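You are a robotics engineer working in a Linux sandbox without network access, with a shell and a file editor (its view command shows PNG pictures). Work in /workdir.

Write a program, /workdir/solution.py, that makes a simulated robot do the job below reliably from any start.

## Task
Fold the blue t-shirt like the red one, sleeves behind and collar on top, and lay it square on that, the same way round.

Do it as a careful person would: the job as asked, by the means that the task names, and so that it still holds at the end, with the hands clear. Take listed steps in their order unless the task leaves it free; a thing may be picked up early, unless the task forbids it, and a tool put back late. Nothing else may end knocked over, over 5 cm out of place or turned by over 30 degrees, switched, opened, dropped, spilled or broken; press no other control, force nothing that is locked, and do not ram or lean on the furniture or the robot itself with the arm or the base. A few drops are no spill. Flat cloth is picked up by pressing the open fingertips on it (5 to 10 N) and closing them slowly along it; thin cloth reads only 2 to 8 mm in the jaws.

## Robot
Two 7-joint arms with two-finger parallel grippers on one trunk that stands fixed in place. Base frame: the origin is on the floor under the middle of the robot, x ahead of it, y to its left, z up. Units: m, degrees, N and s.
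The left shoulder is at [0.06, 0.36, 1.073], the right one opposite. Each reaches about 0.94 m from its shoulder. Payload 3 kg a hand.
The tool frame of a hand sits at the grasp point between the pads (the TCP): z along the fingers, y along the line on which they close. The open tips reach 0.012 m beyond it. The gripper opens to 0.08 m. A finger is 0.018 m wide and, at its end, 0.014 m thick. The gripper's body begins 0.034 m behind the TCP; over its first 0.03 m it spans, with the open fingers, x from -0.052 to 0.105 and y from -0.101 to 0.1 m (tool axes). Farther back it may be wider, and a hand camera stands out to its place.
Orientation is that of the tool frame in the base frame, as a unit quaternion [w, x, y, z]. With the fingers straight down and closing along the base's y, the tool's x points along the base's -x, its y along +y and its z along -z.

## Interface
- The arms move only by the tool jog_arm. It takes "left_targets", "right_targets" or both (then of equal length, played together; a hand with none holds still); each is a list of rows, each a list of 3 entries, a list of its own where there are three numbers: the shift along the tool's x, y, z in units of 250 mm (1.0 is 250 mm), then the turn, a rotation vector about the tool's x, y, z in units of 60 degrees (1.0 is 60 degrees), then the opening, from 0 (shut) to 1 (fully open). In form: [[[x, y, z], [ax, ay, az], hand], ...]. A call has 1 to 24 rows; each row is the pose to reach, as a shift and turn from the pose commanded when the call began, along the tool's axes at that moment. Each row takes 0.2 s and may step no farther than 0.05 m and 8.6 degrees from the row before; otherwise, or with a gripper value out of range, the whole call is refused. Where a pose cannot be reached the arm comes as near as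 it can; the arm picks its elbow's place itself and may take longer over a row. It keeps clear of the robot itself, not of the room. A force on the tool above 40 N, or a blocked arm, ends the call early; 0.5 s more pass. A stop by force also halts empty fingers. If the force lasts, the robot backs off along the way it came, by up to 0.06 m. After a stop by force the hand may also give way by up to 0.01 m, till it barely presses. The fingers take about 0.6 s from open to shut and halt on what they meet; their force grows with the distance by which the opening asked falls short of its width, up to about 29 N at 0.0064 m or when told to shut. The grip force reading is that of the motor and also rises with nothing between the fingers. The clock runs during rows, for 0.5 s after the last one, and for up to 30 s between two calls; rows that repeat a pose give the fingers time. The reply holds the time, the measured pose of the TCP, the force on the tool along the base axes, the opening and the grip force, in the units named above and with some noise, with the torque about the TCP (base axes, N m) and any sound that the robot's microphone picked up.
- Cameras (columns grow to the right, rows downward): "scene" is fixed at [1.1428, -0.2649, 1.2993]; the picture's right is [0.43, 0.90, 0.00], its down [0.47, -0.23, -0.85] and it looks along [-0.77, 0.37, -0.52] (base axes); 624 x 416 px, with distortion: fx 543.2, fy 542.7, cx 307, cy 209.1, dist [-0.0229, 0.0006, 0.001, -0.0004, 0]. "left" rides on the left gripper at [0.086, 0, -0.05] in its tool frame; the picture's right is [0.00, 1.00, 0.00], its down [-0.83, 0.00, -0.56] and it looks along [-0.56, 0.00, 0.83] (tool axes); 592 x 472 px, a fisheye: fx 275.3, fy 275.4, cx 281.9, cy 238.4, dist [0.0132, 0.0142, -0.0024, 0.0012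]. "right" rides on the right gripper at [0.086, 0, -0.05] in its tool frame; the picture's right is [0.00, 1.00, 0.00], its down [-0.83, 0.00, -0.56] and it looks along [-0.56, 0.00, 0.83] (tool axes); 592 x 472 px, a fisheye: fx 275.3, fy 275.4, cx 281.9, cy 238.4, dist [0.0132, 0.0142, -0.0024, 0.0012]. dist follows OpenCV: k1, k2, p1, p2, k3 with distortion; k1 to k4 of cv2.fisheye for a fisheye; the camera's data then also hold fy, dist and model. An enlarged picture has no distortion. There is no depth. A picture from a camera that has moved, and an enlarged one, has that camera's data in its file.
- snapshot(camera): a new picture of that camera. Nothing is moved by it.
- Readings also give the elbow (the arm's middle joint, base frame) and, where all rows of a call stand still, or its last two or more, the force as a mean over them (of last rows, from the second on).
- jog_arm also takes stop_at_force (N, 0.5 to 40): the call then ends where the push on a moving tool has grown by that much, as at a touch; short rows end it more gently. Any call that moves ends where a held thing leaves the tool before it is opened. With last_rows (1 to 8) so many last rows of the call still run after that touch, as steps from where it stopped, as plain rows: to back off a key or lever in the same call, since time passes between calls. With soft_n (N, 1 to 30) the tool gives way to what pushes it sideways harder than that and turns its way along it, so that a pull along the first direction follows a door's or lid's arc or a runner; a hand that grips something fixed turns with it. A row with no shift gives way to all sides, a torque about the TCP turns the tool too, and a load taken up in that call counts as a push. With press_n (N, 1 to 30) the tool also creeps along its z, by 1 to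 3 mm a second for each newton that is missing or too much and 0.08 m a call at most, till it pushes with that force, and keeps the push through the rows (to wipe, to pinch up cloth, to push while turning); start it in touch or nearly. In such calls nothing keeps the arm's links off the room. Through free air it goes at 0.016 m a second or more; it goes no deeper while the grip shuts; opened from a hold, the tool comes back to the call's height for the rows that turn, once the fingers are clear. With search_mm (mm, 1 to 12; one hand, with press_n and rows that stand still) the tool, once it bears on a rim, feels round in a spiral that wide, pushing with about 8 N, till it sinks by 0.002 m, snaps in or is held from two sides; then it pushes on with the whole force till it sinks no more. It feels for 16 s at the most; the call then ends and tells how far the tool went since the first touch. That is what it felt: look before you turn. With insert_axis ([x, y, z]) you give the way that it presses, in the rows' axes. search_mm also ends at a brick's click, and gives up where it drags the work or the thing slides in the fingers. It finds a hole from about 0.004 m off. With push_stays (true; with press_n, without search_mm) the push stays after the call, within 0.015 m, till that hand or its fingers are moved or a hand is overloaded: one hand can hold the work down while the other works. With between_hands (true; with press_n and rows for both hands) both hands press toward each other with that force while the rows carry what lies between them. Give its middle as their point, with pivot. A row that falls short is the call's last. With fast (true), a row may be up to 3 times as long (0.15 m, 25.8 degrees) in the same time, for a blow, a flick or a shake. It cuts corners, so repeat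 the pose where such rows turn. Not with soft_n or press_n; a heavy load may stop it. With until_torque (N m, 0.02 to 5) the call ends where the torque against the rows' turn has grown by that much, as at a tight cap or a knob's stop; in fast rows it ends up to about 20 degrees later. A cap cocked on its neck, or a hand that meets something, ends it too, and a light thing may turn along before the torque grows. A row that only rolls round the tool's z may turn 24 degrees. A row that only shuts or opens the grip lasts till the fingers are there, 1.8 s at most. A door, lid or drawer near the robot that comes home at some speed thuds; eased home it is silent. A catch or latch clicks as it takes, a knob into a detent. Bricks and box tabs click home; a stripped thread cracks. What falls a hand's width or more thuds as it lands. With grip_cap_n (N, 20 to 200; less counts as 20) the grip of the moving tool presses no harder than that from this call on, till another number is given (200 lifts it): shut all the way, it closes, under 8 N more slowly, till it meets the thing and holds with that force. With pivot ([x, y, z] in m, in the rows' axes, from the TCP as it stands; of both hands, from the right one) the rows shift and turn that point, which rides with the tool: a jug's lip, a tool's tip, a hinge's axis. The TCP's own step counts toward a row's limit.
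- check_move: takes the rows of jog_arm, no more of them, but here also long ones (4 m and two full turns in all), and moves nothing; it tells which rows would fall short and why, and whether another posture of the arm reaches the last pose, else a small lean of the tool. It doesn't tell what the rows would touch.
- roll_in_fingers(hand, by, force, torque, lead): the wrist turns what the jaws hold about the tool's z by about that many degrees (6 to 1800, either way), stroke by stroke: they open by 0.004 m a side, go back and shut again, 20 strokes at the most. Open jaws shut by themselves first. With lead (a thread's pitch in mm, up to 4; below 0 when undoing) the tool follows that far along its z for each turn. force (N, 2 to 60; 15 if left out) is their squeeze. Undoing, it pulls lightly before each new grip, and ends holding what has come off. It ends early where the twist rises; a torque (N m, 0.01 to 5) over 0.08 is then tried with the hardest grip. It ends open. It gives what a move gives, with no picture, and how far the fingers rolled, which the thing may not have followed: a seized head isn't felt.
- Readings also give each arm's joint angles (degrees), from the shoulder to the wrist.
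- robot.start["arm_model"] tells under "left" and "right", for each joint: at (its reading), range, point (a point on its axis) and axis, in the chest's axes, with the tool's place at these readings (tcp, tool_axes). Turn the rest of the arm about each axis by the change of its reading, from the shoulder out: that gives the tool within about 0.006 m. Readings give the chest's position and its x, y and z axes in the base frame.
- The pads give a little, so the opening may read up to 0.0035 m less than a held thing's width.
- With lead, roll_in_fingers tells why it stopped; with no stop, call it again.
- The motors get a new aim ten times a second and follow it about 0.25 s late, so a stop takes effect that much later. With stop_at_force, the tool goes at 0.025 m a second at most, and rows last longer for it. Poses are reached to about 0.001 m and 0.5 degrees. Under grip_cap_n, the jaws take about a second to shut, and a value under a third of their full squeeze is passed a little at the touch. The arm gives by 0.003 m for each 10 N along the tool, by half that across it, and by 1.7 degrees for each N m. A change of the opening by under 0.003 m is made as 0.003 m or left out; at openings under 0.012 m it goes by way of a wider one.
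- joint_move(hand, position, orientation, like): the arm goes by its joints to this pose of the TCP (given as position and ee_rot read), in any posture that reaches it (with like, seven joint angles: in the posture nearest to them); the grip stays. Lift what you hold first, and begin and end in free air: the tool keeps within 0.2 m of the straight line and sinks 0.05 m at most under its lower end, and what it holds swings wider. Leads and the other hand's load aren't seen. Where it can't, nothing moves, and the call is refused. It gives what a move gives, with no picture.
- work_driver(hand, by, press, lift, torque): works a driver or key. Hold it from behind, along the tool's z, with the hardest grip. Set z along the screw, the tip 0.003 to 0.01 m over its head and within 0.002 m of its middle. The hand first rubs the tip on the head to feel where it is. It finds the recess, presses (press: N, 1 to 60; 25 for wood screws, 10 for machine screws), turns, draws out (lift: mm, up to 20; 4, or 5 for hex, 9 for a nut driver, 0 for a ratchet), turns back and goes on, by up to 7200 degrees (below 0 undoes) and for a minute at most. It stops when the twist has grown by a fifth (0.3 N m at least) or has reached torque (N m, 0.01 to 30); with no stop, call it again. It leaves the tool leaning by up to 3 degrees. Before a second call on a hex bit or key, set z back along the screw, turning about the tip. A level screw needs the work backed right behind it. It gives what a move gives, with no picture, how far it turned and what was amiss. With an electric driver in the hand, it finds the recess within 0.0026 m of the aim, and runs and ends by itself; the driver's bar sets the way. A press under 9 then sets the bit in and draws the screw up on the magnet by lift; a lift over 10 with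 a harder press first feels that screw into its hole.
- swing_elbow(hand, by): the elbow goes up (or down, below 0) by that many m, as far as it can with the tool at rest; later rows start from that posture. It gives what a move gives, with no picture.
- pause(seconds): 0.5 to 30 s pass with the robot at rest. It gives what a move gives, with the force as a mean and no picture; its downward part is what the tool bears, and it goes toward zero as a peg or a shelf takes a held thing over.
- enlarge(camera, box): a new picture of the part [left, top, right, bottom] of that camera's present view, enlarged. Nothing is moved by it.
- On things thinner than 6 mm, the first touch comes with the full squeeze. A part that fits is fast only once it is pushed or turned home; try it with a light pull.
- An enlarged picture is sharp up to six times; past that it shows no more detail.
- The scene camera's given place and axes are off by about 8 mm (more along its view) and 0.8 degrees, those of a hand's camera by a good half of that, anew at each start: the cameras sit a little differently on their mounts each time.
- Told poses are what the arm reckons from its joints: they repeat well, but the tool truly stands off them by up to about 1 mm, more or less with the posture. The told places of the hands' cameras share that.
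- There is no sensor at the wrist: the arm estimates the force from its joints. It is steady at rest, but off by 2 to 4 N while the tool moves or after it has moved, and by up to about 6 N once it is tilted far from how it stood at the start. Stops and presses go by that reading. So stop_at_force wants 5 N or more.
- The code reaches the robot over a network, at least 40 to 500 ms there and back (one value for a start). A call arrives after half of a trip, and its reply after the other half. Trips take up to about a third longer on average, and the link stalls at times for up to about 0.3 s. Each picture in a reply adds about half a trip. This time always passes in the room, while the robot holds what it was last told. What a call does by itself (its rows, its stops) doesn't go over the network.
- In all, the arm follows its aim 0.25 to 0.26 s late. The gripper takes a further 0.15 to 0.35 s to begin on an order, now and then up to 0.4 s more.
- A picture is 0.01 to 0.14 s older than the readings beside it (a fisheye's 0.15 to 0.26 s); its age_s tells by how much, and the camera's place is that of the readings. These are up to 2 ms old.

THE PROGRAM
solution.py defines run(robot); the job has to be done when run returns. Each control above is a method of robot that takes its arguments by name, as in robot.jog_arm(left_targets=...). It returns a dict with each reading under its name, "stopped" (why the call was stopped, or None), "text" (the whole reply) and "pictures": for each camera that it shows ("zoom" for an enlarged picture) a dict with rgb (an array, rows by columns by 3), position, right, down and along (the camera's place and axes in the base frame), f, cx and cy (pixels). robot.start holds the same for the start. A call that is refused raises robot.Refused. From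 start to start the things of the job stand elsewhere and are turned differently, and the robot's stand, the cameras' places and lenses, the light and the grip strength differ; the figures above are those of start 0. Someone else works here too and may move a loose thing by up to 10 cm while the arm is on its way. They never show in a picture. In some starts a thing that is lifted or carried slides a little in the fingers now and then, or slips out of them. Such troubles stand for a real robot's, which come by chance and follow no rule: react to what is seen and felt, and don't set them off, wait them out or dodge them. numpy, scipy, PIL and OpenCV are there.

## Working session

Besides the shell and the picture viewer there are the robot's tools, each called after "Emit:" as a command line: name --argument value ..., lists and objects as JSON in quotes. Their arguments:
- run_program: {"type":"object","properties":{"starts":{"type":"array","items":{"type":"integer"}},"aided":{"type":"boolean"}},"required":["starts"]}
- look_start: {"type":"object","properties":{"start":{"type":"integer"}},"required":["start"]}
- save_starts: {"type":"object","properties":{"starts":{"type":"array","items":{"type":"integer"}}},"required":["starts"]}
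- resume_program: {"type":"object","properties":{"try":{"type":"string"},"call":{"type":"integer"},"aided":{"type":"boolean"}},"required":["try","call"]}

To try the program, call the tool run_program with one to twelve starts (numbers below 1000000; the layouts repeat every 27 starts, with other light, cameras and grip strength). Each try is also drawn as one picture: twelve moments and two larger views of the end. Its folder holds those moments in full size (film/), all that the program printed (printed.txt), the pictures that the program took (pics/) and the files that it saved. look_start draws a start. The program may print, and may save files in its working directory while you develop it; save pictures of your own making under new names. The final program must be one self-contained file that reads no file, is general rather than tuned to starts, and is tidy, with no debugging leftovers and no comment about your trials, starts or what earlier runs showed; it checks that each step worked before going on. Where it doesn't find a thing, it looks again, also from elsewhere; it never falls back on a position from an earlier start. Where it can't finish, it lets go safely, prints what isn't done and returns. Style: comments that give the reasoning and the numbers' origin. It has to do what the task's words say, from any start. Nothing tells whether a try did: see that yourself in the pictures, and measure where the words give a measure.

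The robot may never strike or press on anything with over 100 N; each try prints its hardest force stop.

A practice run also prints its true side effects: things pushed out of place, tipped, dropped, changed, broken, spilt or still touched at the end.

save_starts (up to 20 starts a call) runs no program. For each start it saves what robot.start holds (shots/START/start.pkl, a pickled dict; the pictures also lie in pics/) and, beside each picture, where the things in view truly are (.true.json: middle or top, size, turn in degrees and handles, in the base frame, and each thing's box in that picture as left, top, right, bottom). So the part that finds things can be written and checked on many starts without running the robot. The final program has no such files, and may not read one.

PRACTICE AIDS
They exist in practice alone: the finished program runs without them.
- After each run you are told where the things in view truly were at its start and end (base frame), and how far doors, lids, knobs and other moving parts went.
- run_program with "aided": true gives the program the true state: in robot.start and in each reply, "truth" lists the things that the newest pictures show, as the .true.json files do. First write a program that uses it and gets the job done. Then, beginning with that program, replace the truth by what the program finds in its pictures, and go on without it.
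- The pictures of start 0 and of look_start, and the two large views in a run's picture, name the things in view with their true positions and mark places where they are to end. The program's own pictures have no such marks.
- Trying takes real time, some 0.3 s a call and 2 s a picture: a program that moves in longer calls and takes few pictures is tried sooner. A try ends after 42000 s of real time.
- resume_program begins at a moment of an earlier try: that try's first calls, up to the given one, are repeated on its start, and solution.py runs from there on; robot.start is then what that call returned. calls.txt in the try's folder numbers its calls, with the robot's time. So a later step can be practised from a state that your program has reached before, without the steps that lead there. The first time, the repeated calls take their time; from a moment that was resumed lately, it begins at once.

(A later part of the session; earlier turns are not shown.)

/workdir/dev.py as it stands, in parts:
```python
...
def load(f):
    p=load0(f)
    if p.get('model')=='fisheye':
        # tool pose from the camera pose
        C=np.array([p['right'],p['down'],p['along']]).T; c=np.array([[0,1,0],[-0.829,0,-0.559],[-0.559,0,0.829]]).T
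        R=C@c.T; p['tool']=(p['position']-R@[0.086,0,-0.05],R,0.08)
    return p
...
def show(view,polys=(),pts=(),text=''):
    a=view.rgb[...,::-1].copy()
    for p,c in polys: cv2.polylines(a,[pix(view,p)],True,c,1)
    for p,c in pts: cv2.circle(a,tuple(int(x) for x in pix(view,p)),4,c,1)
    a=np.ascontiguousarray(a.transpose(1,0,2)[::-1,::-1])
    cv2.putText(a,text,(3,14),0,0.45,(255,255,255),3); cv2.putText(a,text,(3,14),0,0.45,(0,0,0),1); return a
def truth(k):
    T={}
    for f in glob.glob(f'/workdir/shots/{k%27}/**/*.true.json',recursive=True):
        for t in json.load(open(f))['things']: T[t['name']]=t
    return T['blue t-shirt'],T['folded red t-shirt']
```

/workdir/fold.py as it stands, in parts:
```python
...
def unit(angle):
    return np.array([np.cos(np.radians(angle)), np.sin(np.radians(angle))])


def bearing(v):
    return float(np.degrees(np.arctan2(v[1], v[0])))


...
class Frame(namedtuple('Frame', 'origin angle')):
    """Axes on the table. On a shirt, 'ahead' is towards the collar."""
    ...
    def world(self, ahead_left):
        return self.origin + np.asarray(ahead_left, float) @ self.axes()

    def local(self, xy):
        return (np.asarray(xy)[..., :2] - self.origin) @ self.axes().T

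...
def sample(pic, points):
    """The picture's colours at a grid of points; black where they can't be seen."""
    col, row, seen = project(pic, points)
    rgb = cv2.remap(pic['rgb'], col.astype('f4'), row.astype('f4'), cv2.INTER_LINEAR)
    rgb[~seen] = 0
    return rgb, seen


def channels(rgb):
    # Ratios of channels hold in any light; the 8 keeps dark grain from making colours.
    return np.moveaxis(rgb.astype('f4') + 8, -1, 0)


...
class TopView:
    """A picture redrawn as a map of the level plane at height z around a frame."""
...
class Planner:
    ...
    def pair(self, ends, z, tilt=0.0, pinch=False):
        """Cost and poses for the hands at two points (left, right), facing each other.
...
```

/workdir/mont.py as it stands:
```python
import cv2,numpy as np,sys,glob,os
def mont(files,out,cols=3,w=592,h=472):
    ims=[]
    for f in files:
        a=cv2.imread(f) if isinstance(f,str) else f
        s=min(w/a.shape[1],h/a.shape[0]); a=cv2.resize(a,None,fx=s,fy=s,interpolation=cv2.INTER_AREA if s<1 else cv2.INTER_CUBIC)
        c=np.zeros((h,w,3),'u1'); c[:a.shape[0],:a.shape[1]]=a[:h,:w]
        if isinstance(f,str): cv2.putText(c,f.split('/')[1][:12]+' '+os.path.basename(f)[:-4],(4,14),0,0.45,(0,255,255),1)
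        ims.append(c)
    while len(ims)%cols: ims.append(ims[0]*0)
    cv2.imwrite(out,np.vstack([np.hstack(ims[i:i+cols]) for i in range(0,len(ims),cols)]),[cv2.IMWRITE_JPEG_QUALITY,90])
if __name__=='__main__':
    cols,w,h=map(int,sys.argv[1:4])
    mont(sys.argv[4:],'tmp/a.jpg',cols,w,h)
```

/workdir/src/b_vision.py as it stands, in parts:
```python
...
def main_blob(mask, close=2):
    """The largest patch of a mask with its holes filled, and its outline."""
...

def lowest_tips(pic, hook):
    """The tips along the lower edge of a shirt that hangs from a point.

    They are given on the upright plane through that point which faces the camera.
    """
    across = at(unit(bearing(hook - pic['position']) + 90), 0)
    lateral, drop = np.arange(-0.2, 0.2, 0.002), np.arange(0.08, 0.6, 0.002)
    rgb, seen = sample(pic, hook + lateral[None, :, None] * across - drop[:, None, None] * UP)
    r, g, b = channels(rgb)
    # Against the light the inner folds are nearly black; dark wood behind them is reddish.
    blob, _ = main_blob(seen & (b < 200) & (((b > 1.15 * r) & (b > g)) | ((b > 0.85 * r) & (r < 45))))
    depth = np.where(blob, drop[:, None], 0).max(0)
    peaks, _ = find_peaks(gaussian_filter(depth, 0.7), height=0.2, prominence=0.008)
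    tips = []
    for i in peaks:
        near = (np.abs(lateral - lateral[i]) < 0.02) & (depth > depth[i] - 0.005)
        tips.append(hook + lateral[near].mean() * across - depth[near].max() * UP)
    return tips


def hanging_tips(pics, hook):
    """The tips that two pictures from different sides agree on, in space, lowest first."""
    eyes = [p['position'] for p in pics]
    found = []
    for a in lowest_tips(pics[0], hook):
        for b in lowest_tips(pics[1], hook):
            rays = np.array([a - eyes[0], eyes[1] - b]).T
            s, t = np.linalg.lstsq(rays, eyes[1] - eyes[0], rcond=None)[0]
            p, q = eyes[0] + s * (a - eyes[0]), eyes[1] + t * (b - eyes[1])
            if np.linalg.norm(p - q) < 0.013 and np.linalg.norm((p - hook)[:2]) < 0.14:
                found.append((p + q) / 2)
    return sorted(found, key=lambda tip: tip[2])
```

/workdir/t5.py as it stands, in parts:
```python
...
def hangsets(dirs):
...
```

View /workdir/tmp/a.jpg

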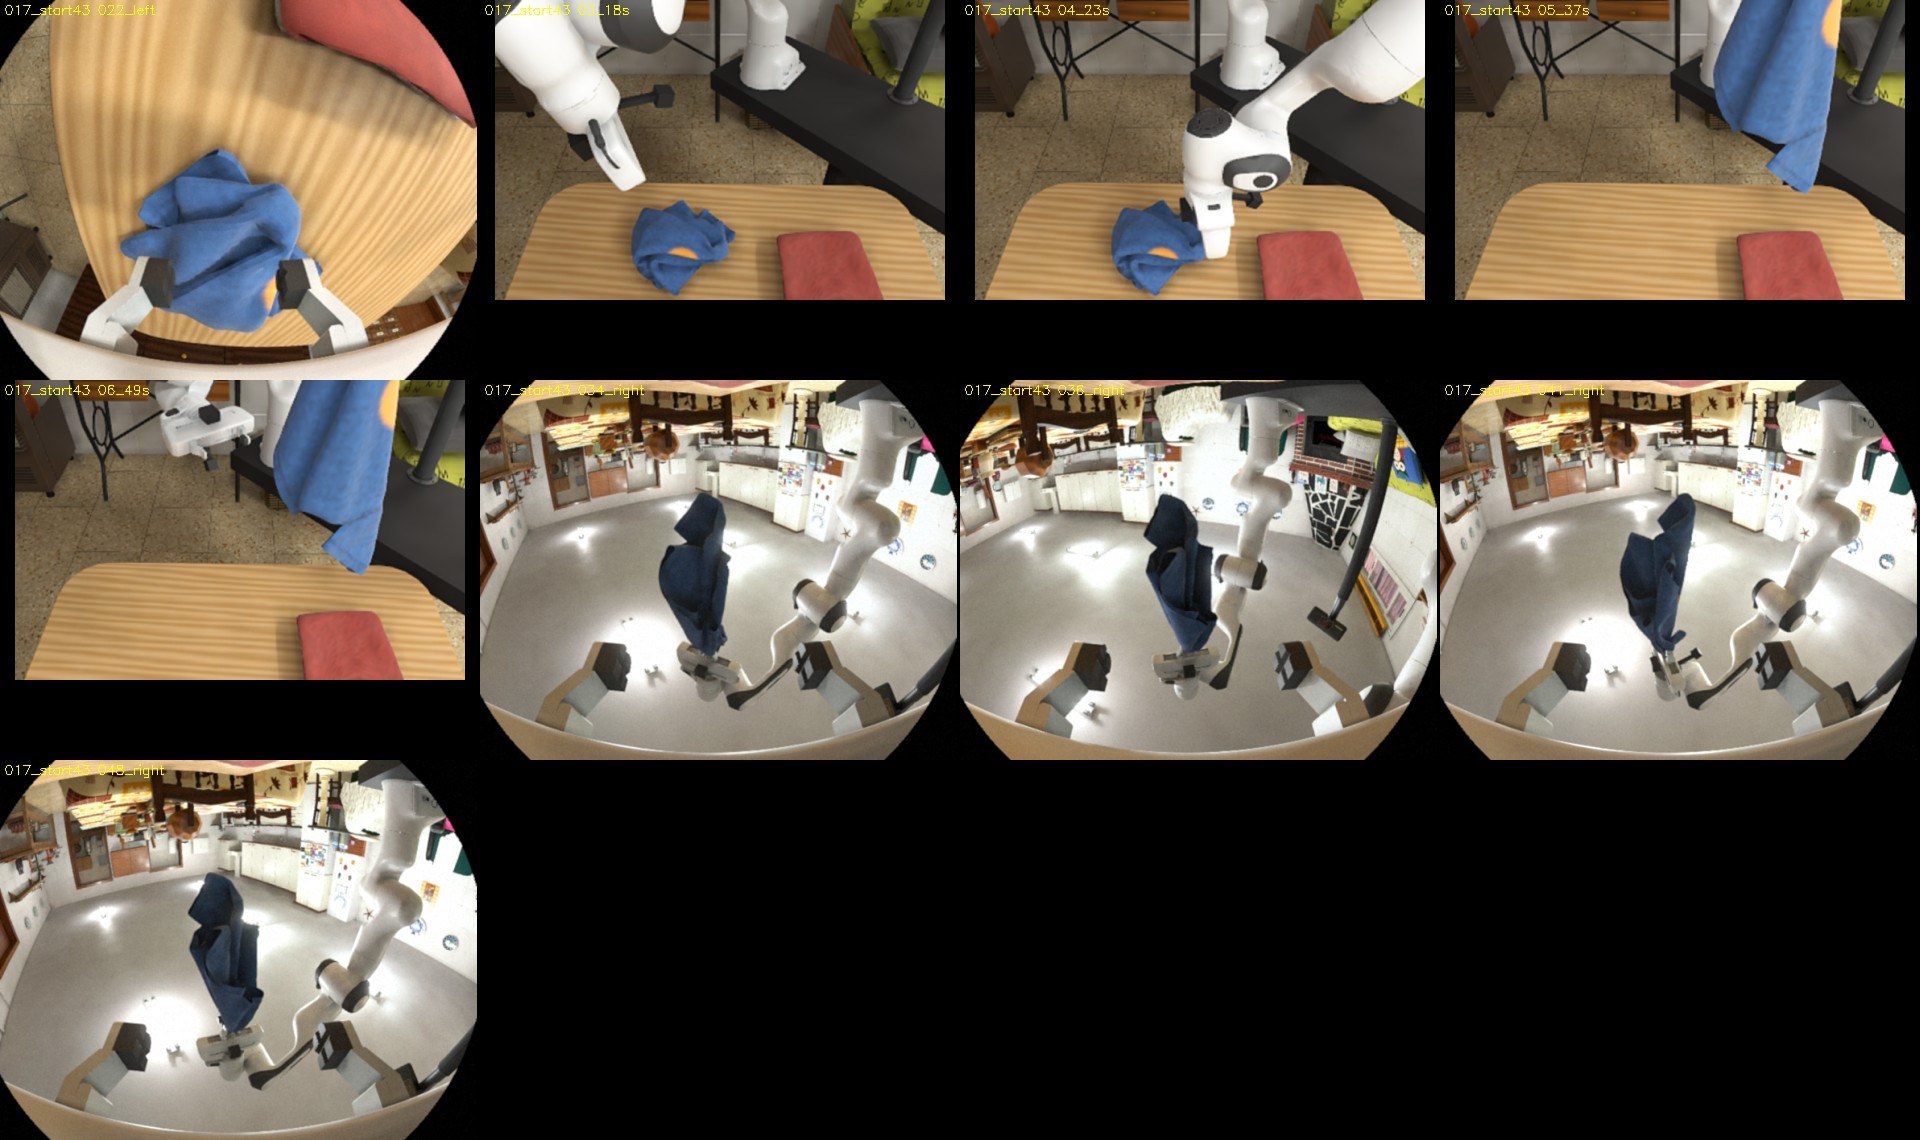

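```bash
cd /workdir && grep -n "S1\|cuff\|pinch" exp010.py | head -20; cat > t6.py <<'E'
from dev import *
import sys,re
ims=[]
for d in sys.argv[1:]:
    L=pickle.load(open(d+'/snaps.pkl','rb'))
    a=[x for x in L if 'find_shirt' in x[1]][0]; b=[x for x in L if 'take_cuff>take' in x[1]][0]
    S1=np.array([t for t in a[2]['truth'] if 'blue' in t['name']][0]['own_corners'][3])
    pb=load(d+'/'+b[0]); tcp,R,_=pb['tool']; yaw=F.bearing(-R[:,0])
    fr=F.Frame(tcp[:2],yaw)
    for x in (a,b):
        p=load(d+'/'+x[0]); p.pop('tool')
        v=F.TopView(p,fr,0.734,0.08,0.0004)
        polys=[(fr.world([[-0.009,s*0.024],[0.009,s*0.024],[0.009,s*0.038],[-0.009,s*0.038]]),(0,255,255)) for s in (1,-1)]
        ims.append(show(v,polys,[(S1[:2],(0,255,0)),(tcp[:2],(0,0,255))],d[-2:]+f' {yaw:.0f} {fr.local(S1).round(3)}'))
mont.mont(ims,'tmp/a.jpg',4,400,400)
E
python3 t6.py runs/017_start*
```

```text
12:    pinch2(b,{'left':(p,orient(yaw))},0.6)
31:    pinch2(b,W,g)
44:    pinch2(b,W,g,n,th=0.008)
```

View /workdir/tmp/a.jpg

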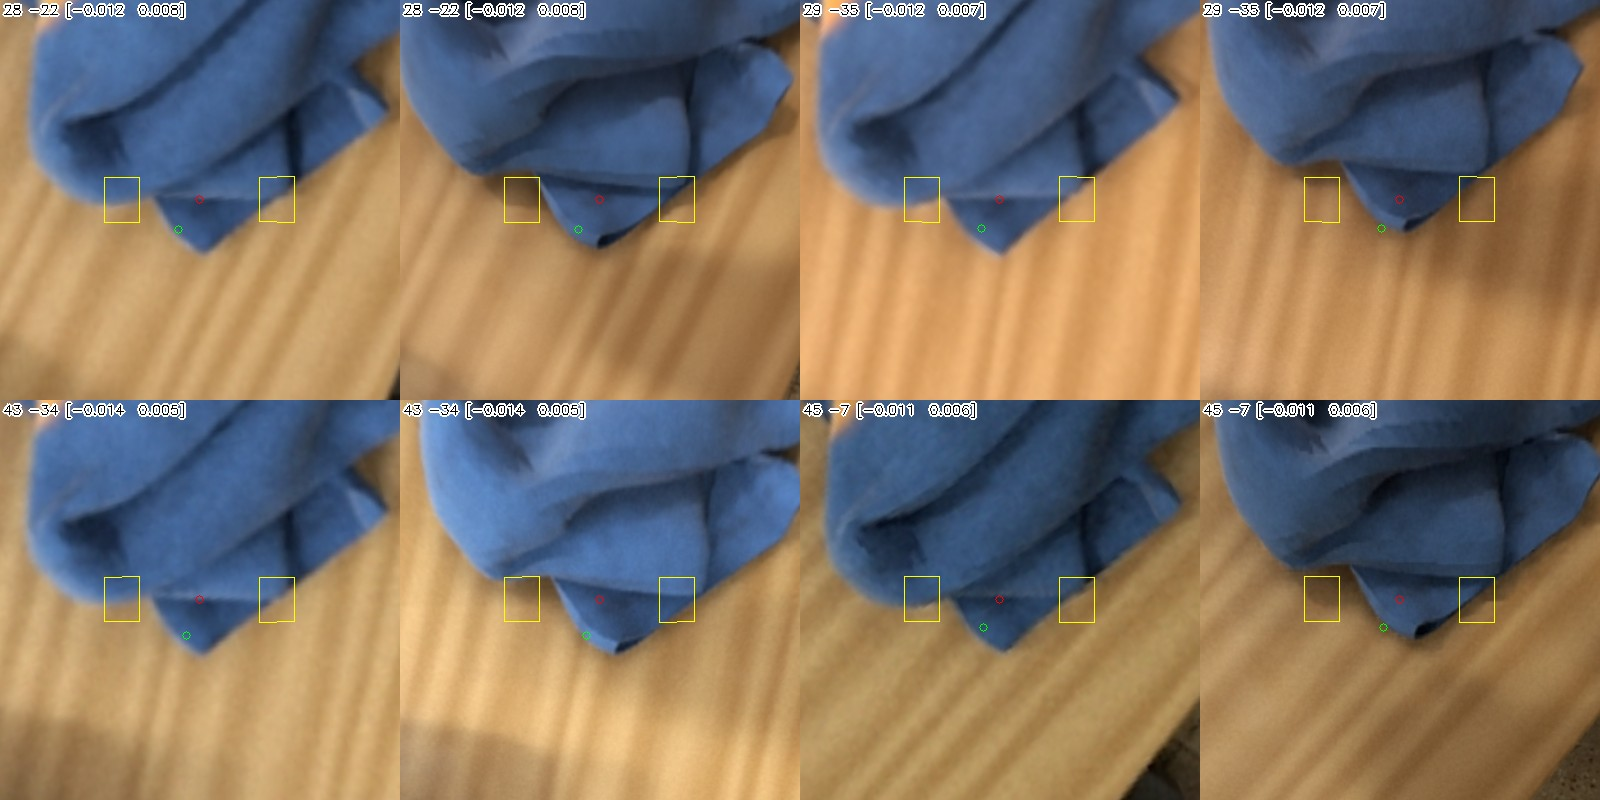

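```bash
cd /workdir && sed -n 1,30p exp010.py; grep -n "def pinch2" -A14 ex.py base.py exp010.py | head -30; for d in runs/010_*; do grep -m3 -o "w0.00[0-9]*" $d/log.txt | tr '\n' ' '; echo; done
```

```text
import sys
sys.path.insert(0,'/workdir')
from ex import *
@guarded
def run(robot):
    b=Bot(robot)
    k=int(os.getcwd().split('start')[-1])//27
    red=[t for t in robot.start['truth'] if 'red' in t['name']][0]; say(red)
    pc=np.array([0.528,0.227]); pa=29; top=0.772
    p=np.array([0.552,0.0]); yaw=-10
    b.path(right=[([0.5,-0.32,1.1],orient(90,0)),([0.47,-0.30,1.05],orient(90,88))],left=[([*p,0.9],orient(yaw/2)),([*p,0.85],orient(yaw),0.6)])
    pinch2(b,{'left':(p,orient(yaw))},0.6)
    b.path(left=[([*p,1.05],orient(-45)),([0.46,0.08,1.45],orient(-90))],ease=True)
    b.snap('right')
    airgrab(b,'right','S2')
    w=0.444; uc=0.535
    W=pair(T(uc,-0.06,0.42),135,w)
    b.path(right=[([0.6,-0.18,1.08],orient(110,45)),W['right']],left=[([0.44,0.04,1.33],orient(-70,0)),W['left']],ease=True)
    b.snap('scene')
    B=[pair(T(uc,-0.08,0.17),135,w),pair(T(uc,-0.06,0.13),135,w),pair(T(uc,0.05,0.08),135,w,tilt=15),pair(T(uc,0.18,0.06),135,w,tilt=25),pair(T(uc,0.18,0.035),135,w,tilt=25)]
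    for x in B[2:]: x['left']=(x['left'][0]+[0,0,0.035],orient(-45))
    both(b,B); b.snap('scene')
    b.hand(left=0.5,right=0.5)
    b.move(left=(b.pos('left')+[0,0,0.1],),right=(b.pos('right')+[-0.03,0,0.1],))
    look(b)
    # mid-line hold
    um=(uv(b.corner('H1'))[0]+uv(b.corner('H2'))[0])/2
    s=[0.28,0.26][k%2]; g=[0.4,0.55][(k//2)%2]; vm=0.18-[0.10,0.11,0.09][k%3]
    W=pair(T(um,vm,0.08),135,s,lean=(-10,0),free_tilt=False)
    goto(b,**{h:(W[h][0],135 if h=='right' else -45,W[h][1],g) for h in SIDES})
ex.py:41:def pinch2(b,W,g,n=6,th=0.004,zs=Z):
ex.py-42-    b.path(**{h:[(P3(w[0],zs+0.012+th+0.008),w[1],g)] for h,w in W.items()})
ex.py-43-    b.rows({h:[(P3(w[0],zs+0.012+th+0.001),w[1],g)]*2 for h,w in W.items()},press_n=n); b.log('press')
ex.py-44-    b.rows({h:[(b.pos(h),w[1],g*f) for f in (0.5,0)] for h,w in W.items()},press_n=n); b.log('pinch')
ex.py-45-def airgrab(b,h,name,up=0.014):
ex.py-46-    sg=1 if h=='left' else -1
ex.py-47-    R=orient(-90*sg,88)
ex.py-48-    c=b.corner(name)
ex.py-49-    b.move(**{h:(c+[0,sg*0.13,up],R,1)})
ex.py-50-    b.snap(h); c=b.corner(name)
ex.py-51-    b.move(**{h:(c+[0,sg*0.0,up],R,1)},step=0.03)
ex.py-52-    b.snap(h)
ex.py-53-    b.hand(**{h:0})
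ex.py-54-def guarded(f):
ex.py-55-    def run(robot):
w0.0034 w0.0031 w0.0031 
w0.0039 w0.0039 w0.0039 
w0.0035 w0.0035 w0.0035 
w0.0029 w0.0029 w0.0029 
w0.0032 w0.003 w0.003 
w0.0035 w0.0031 w0.0031 
w0.0031 w0.0031 w0.0031 
w0.003 w0.003 w0.003 
w0.0032 w0.003 w0.003 
w0.0036 w0.0036 w0.0036 
w0.003 w0.003 w0.003 
w0.0034 w0.0034 w0.0034 
```

```bash
cd /workdir && python3 -c "
from dev import *
b,r=truth(0); print(b['own_corners'], r)
p=load(glob.glob('start0/pics/000_left.png')[0]); 
fr=F.Frame(np.array([0.552,0.0]),-10); print(fr.local(np.array(b['own_corners'][3])))
"; for d in runs/010_*; do grep -m1 -A1 "S2" $d/log.txt | head -1 | cut -c1-200; done
```

```text
[[0.659, -0.073, 0.733], [0.663, -0.012, 0.732], [0.736, -0.023, 0.731], [0.545, 0.006, 0.732]] {'name': 'folded red t-shirt', 'centre': [0.528, 0.227, 0.761], 'size': [0.189, 0.229, 0.021], 'yaw': -61.0, 'tilt': 0, 'foot_top_z': [0.751, 0.772], 'box': [174, -16, 379, 166]}
[-0.00793554  0.00469331]
   UV {'H1': [0.406, -0.038], 'H2': [0.698, -0.036], 'S1': [0.308, 0.167], 'S2': [0.776, 0.183]} [0.534 0.094]
   UV {'H1': [0.394, -0.035], 'H2': [0.683, -0.035], 'S1': [0.305, 0.175], 'S2': [0.776, 0.158]} [0.535 0.243]
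   UV {'H1': [0.395, -0.037], 'H2': [0.684, -0.037], 'S1': [0.31, 0.172], 'S2': [0.774, 0.161]} [0.533 0.105]
   UV {'H1': [0.419, -0.037], 'H2': [0.709, -0.037], 'S1': [0.309, 0.173], 'S2': [0.778, 0.205]} [0.537 0.109]
   UV {'H1': [0.403, -0.038], 'H2': [0.694, -0.034], 'S1': [0.307, 0.168], 'S2': [0.779, 0.177]} [0.535 0.097]
   UV {'H1': [0.419, -0.038], 'H2': [0.712, -0.036], 'S1': [0.309, 0.172], 'S2': [0.78, 0.19]} [0.537 0.096]
   UV {'H1': [0.405, -0.033], 'H2': [0.701, -0.035], 'S1': [0.308, 0.166], 'S2': [0.774, 0.171]} [0.534 0.088]
   UV {'H1': [0.402, -0.035], 'H2': [0.697, -0.033], 'S1': [0.309, 0.168], 'S2': [0.776, 0.154]} [0.532 0.108]
   UV {'H1': [0.403, -0.041], 'H2': [0.694, -0.033], 'S1': [0.311, 0.174], 'S2': [0.765, 0.143]} [0.532 0.105]
   UV {'H1': [0.399, -0.034], 'H2': [0.692, -0.032], 'S1': [0.312, 0.176], 'S2': [0.778, 0.171]} [0.542 0.125]
   UV {'H1': [0.407, -0.036], 'H2': [0.7, -0.035], 'S1': [0.305, 0.165], 'S2': [0.776, 0.169]} [0.536 0.095]
   UV {'H1': [0.394, -0.039], 'H2': [0.684, -0.037], 'S1': [0.312, 0.176], 'S2': [0.776, 0.173]} [0.536 0.11 ]
```

```bash
cd /workdir && cat > t7.py <<'E'
from t5 import *
ims=[]
for n,(d,P,C) in enumerate(hangsets(sorted(glob.glob('runs/017_start*')))):
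    if n%4>1 or '43' in d: continue
    hook=C[3]+[0,-0.008,0.011]
    for p in P:
        p.pop('tool')
        across=F.at(F.unit(F.bearing(hook-p['position'])+90),0)
        lat,drop=np.arange(0.16,-0.16,-0.001),np.arange(0.27,0.58,0.001)
        a=F.sample(p,hook+lat[None,:,None]*across-drop[:,None,None]*F.UP)[0]
        r,g,b=F.channels(cv2.GaussianBlur(a,(0,0),1))
        white=np.median(np.dstack([r,g,b])[(g>150)&(g<250)],0); print(d[-2:],white,np.median(a[10:60,130:190].reshape(-1,3),0))
        x=np.log(b/r)-np.log(white[2]/white[0])
        ims+= [a[...,::-1].copy(), cv2.applyColorMap(np.clip(128+x*256,0,255).astype('u1'),cv2.COLORMAP_JET)]
mont.mont(ims,'tmp/a.jpg',8,240,232)
E
python3 t7.py
```

```text
28 [205. 194. 176.] [45. 57. 76.]
28 [211. 206. 192.] [33. 45. 62.]
28 [208. 198. 178.] [46. 59. 77.]
28 [215. 210. 196.] [44. 54. 70.]
29 [217. 187. 157.] [47. 57. 71.]
29 [233. 211. 190.] [48. 58. 73.]
29 [220. 190. 159.] [36. 45. 61.]
29 [229. 208. 188.] [53. 61. 76.]
45 [203. 198. 175.] [40. 54. 70.]
45 [205. 203. 185.] [31. 43. 57.]
45 [207. 199. 176.] [44.  57.5 70. ]
45 [209. 206. 189.] [52. 63. 76.]
```

View /workdir/tmp/a.jpg

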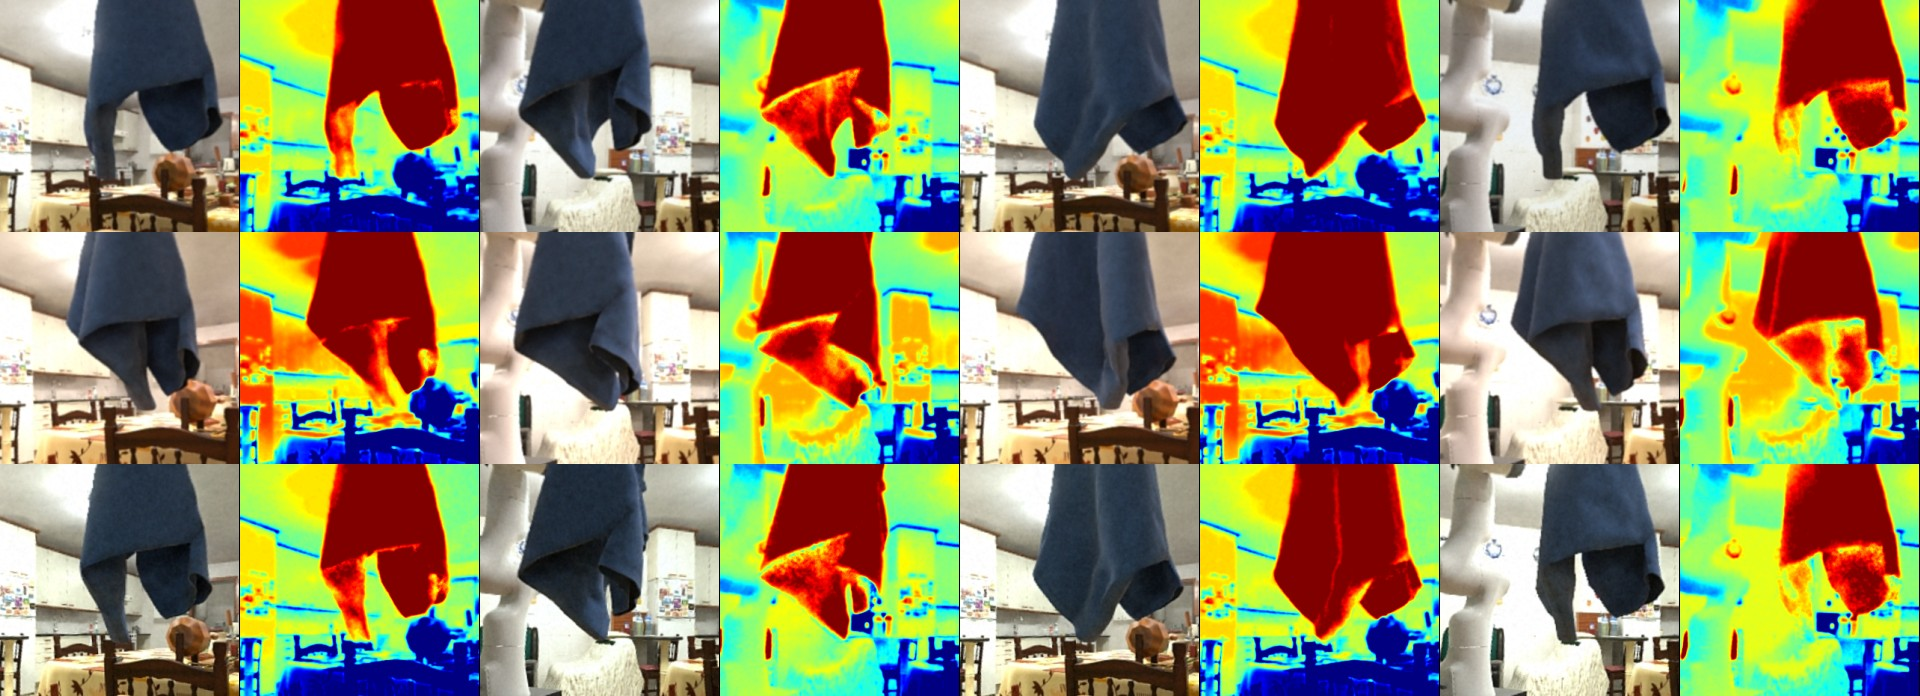

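```bash
cd /workdir && python3 - <<'E'
p='src/b_vision.py'; s=open(p).read()
old=s[s.index("def lowest_tips(pic, hook):"):]
new='''def lowest_tips(pic, hook):
    """The tips along the lower edge of a shirt that hangs from a point.

    They are given on the upright plane through that point which faces the camera.
    """
    across = at(unit(bearing(hook - pic['position']) + 90), 0)
    lateral, drop = np.arange(-0.2, 0.2, 0.002), np.arange(0.08, 0.6, 0.002)
    rgb, seen = sample(pic, hook + lateral[None, :, None] * across - drop[:, None, None] * UP)
    r, g, b = channels(rgb)
    # Seen from below against the lit room, the cloth is dark and at most grey; dark wood is reddish.
    room = seen & (g > np.percentile(g[seen], 50)) & (g < 255)
    dark = seen & (r < 0.5 * np.percentile(r[seen], 75))
    blob, _ = main_blob(dark & (b / r > 0.93 * np.median((b / r)[room])), close=1)
    depth = np.where(blob, drop[:, None], 0).max(0)
    peaks, _ = find_peaks(gaussian_filter(depth, 0.7), height=0.2, prominence=0.005)
    tips = []
    for i in peaks:
        near = (np.abs(lateral - lateral[i]) < 0.014) & (np.abs(depth - depth[i]) < 0.004)
        tips.append(hook + lateral[near].mean() * across - depth[near].max() * UP)
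    return tips


def hanging_tips(pics, hook):
    """The tips that two pictures from different sides agree on, in space, lowest first."""
    eyes = [p['position'] for p in pics]
    pairs = []
    for i, a in enumerate(lowest_tips(pics[0], hook)):
        for j, b in enumerate(lowest_tips(pics[1], hook)):
            rays = np.array([a - eyes[0], eyes[1] - b]).T
            s, t = np.linalg.lstsq(rays, eyes[1] - eyes[0], rcond=None)[0]
            p, q = eyes[0] + s * (a - eyes[0]), eyes[1] + t * (b - eyes[1])
            if np.linalg.norm(p - q) < 0.012 and np.linalg.norm((p - hook)[:2]) < 0.13:
                pairs.append((np.linalg.norm(p - q), i, j, (p + q) / 2))
    tips = []
    while pairs:                              # the closest rays first; each is used once
        _, i, j, tip = min(pairs, key=lambda pair: pair[0])
        tips.append(tip)
        pairs = [pair for pair in pairs if pair[1] != i and pair[2] != j]
    return sorted(tips, key=lambda tip: tip[2])
'''
s=s.replace(old,new); open(p,'w').write(s)
E
cat >> t5.py <<'E'
    for d,P,C in hangsets(sys.argv[1:]):
        hook=C[3]+[0,-0.008,0.011]
        print(d[-3:],'H2',(C[1]-hook).round(3),'S2',(C[2]-hook).round(3),'|',*[(t-hook).round(3) for t in F.hanging_tips(P,hook)])
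E
python3 t5.py runs/017_start*
```

```text
t28 H2 [-0.021 -0.008 -0.507] S2 [ 0.051 -0.047 -0.465] | [-0.018  0.007 -0.508] [ 0.054 -0.063 -0.473]
t28 H2 [-0.007 -0.015 -0.507] S2 [ 0.075  0.    -0.465] | [-0.009 -0.003 -0.508] [ 0.083 -0.005 -0.474]
t28 H2 [ 0.014 -0.007 -0.508] S2 [ 0.042  0.073 -0.467] | [ 0.017 -0.001 -0.511]
t28 H2 [-0.016 -0.007 -0.508] S2 [ 0.064 -0.028 -0.467] | [-0.016  0.001 -0.509] [ 0.067 -0.045 -0.477]
t29 H2 [ 0.027 -0.029 -0.503] S2 [ 0.058 -0.031 -0.474] | [ 0.026 -0.028 -0.505]
t29 H2 [ 0.044  0.    -0.504] S2 [ 0.071  0.017 -0.475] | [ 0.043  0.015 -0.507]
t29 H2 [-0.009 -0.034 -0.505] S2 [ 0.004 -0.063 -0.477] | [-0.011 -0.031 -0.508]
t29 H2 [ 0.032  0.03  -0.507] S2 [ 0.047  0.055 -0.48 ] | [ 0.026  0.026 -0.508]
t43 H2 [ 0.054 -0.054 -0.33 ] S2 [ 0.013  0.054 -0.399] | [ 0.019  0.05  -0.399]
t43 H2 [ 0.083  0.003 -0.33 ] S2 [-0.025  0.047 -0.399] | [-0.017  0.046 -0.399]
t43 H2 [ 0.005 -0.069 -0.334] S2 [ 0.035  0.042 -0.401] | [ 0.037  0.043 -0.399]
t43 H2 [ 0.052  0.052 -0.345] S2 [-0.047  0.03  -0.403] | [-0.049  0.049 -0.399]
t45 H2 [-0.006 -0.013 -0.505] S2 [ 0.044 -0.05  -0.467] | [ 0.005  0.014 -0.508]
t45 H2 [ 0.008 -0.011 -0.505] S2 [ 0.07  -0.001 -0.467] | [ 0.009  0.004 -0.508] [ 0.079 -0.    -0.477]
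t45 H2 [-0.015  0.    -0.505] S2 [-0.01  -0.061 -0.467] | [-0.01  -0.001 -0.507]
t45 H2 [ 0.019  0.004 -0.506] S2 [ 0.051  0.051 -0.468] | [ 0.025  0.013 -0.508]
```

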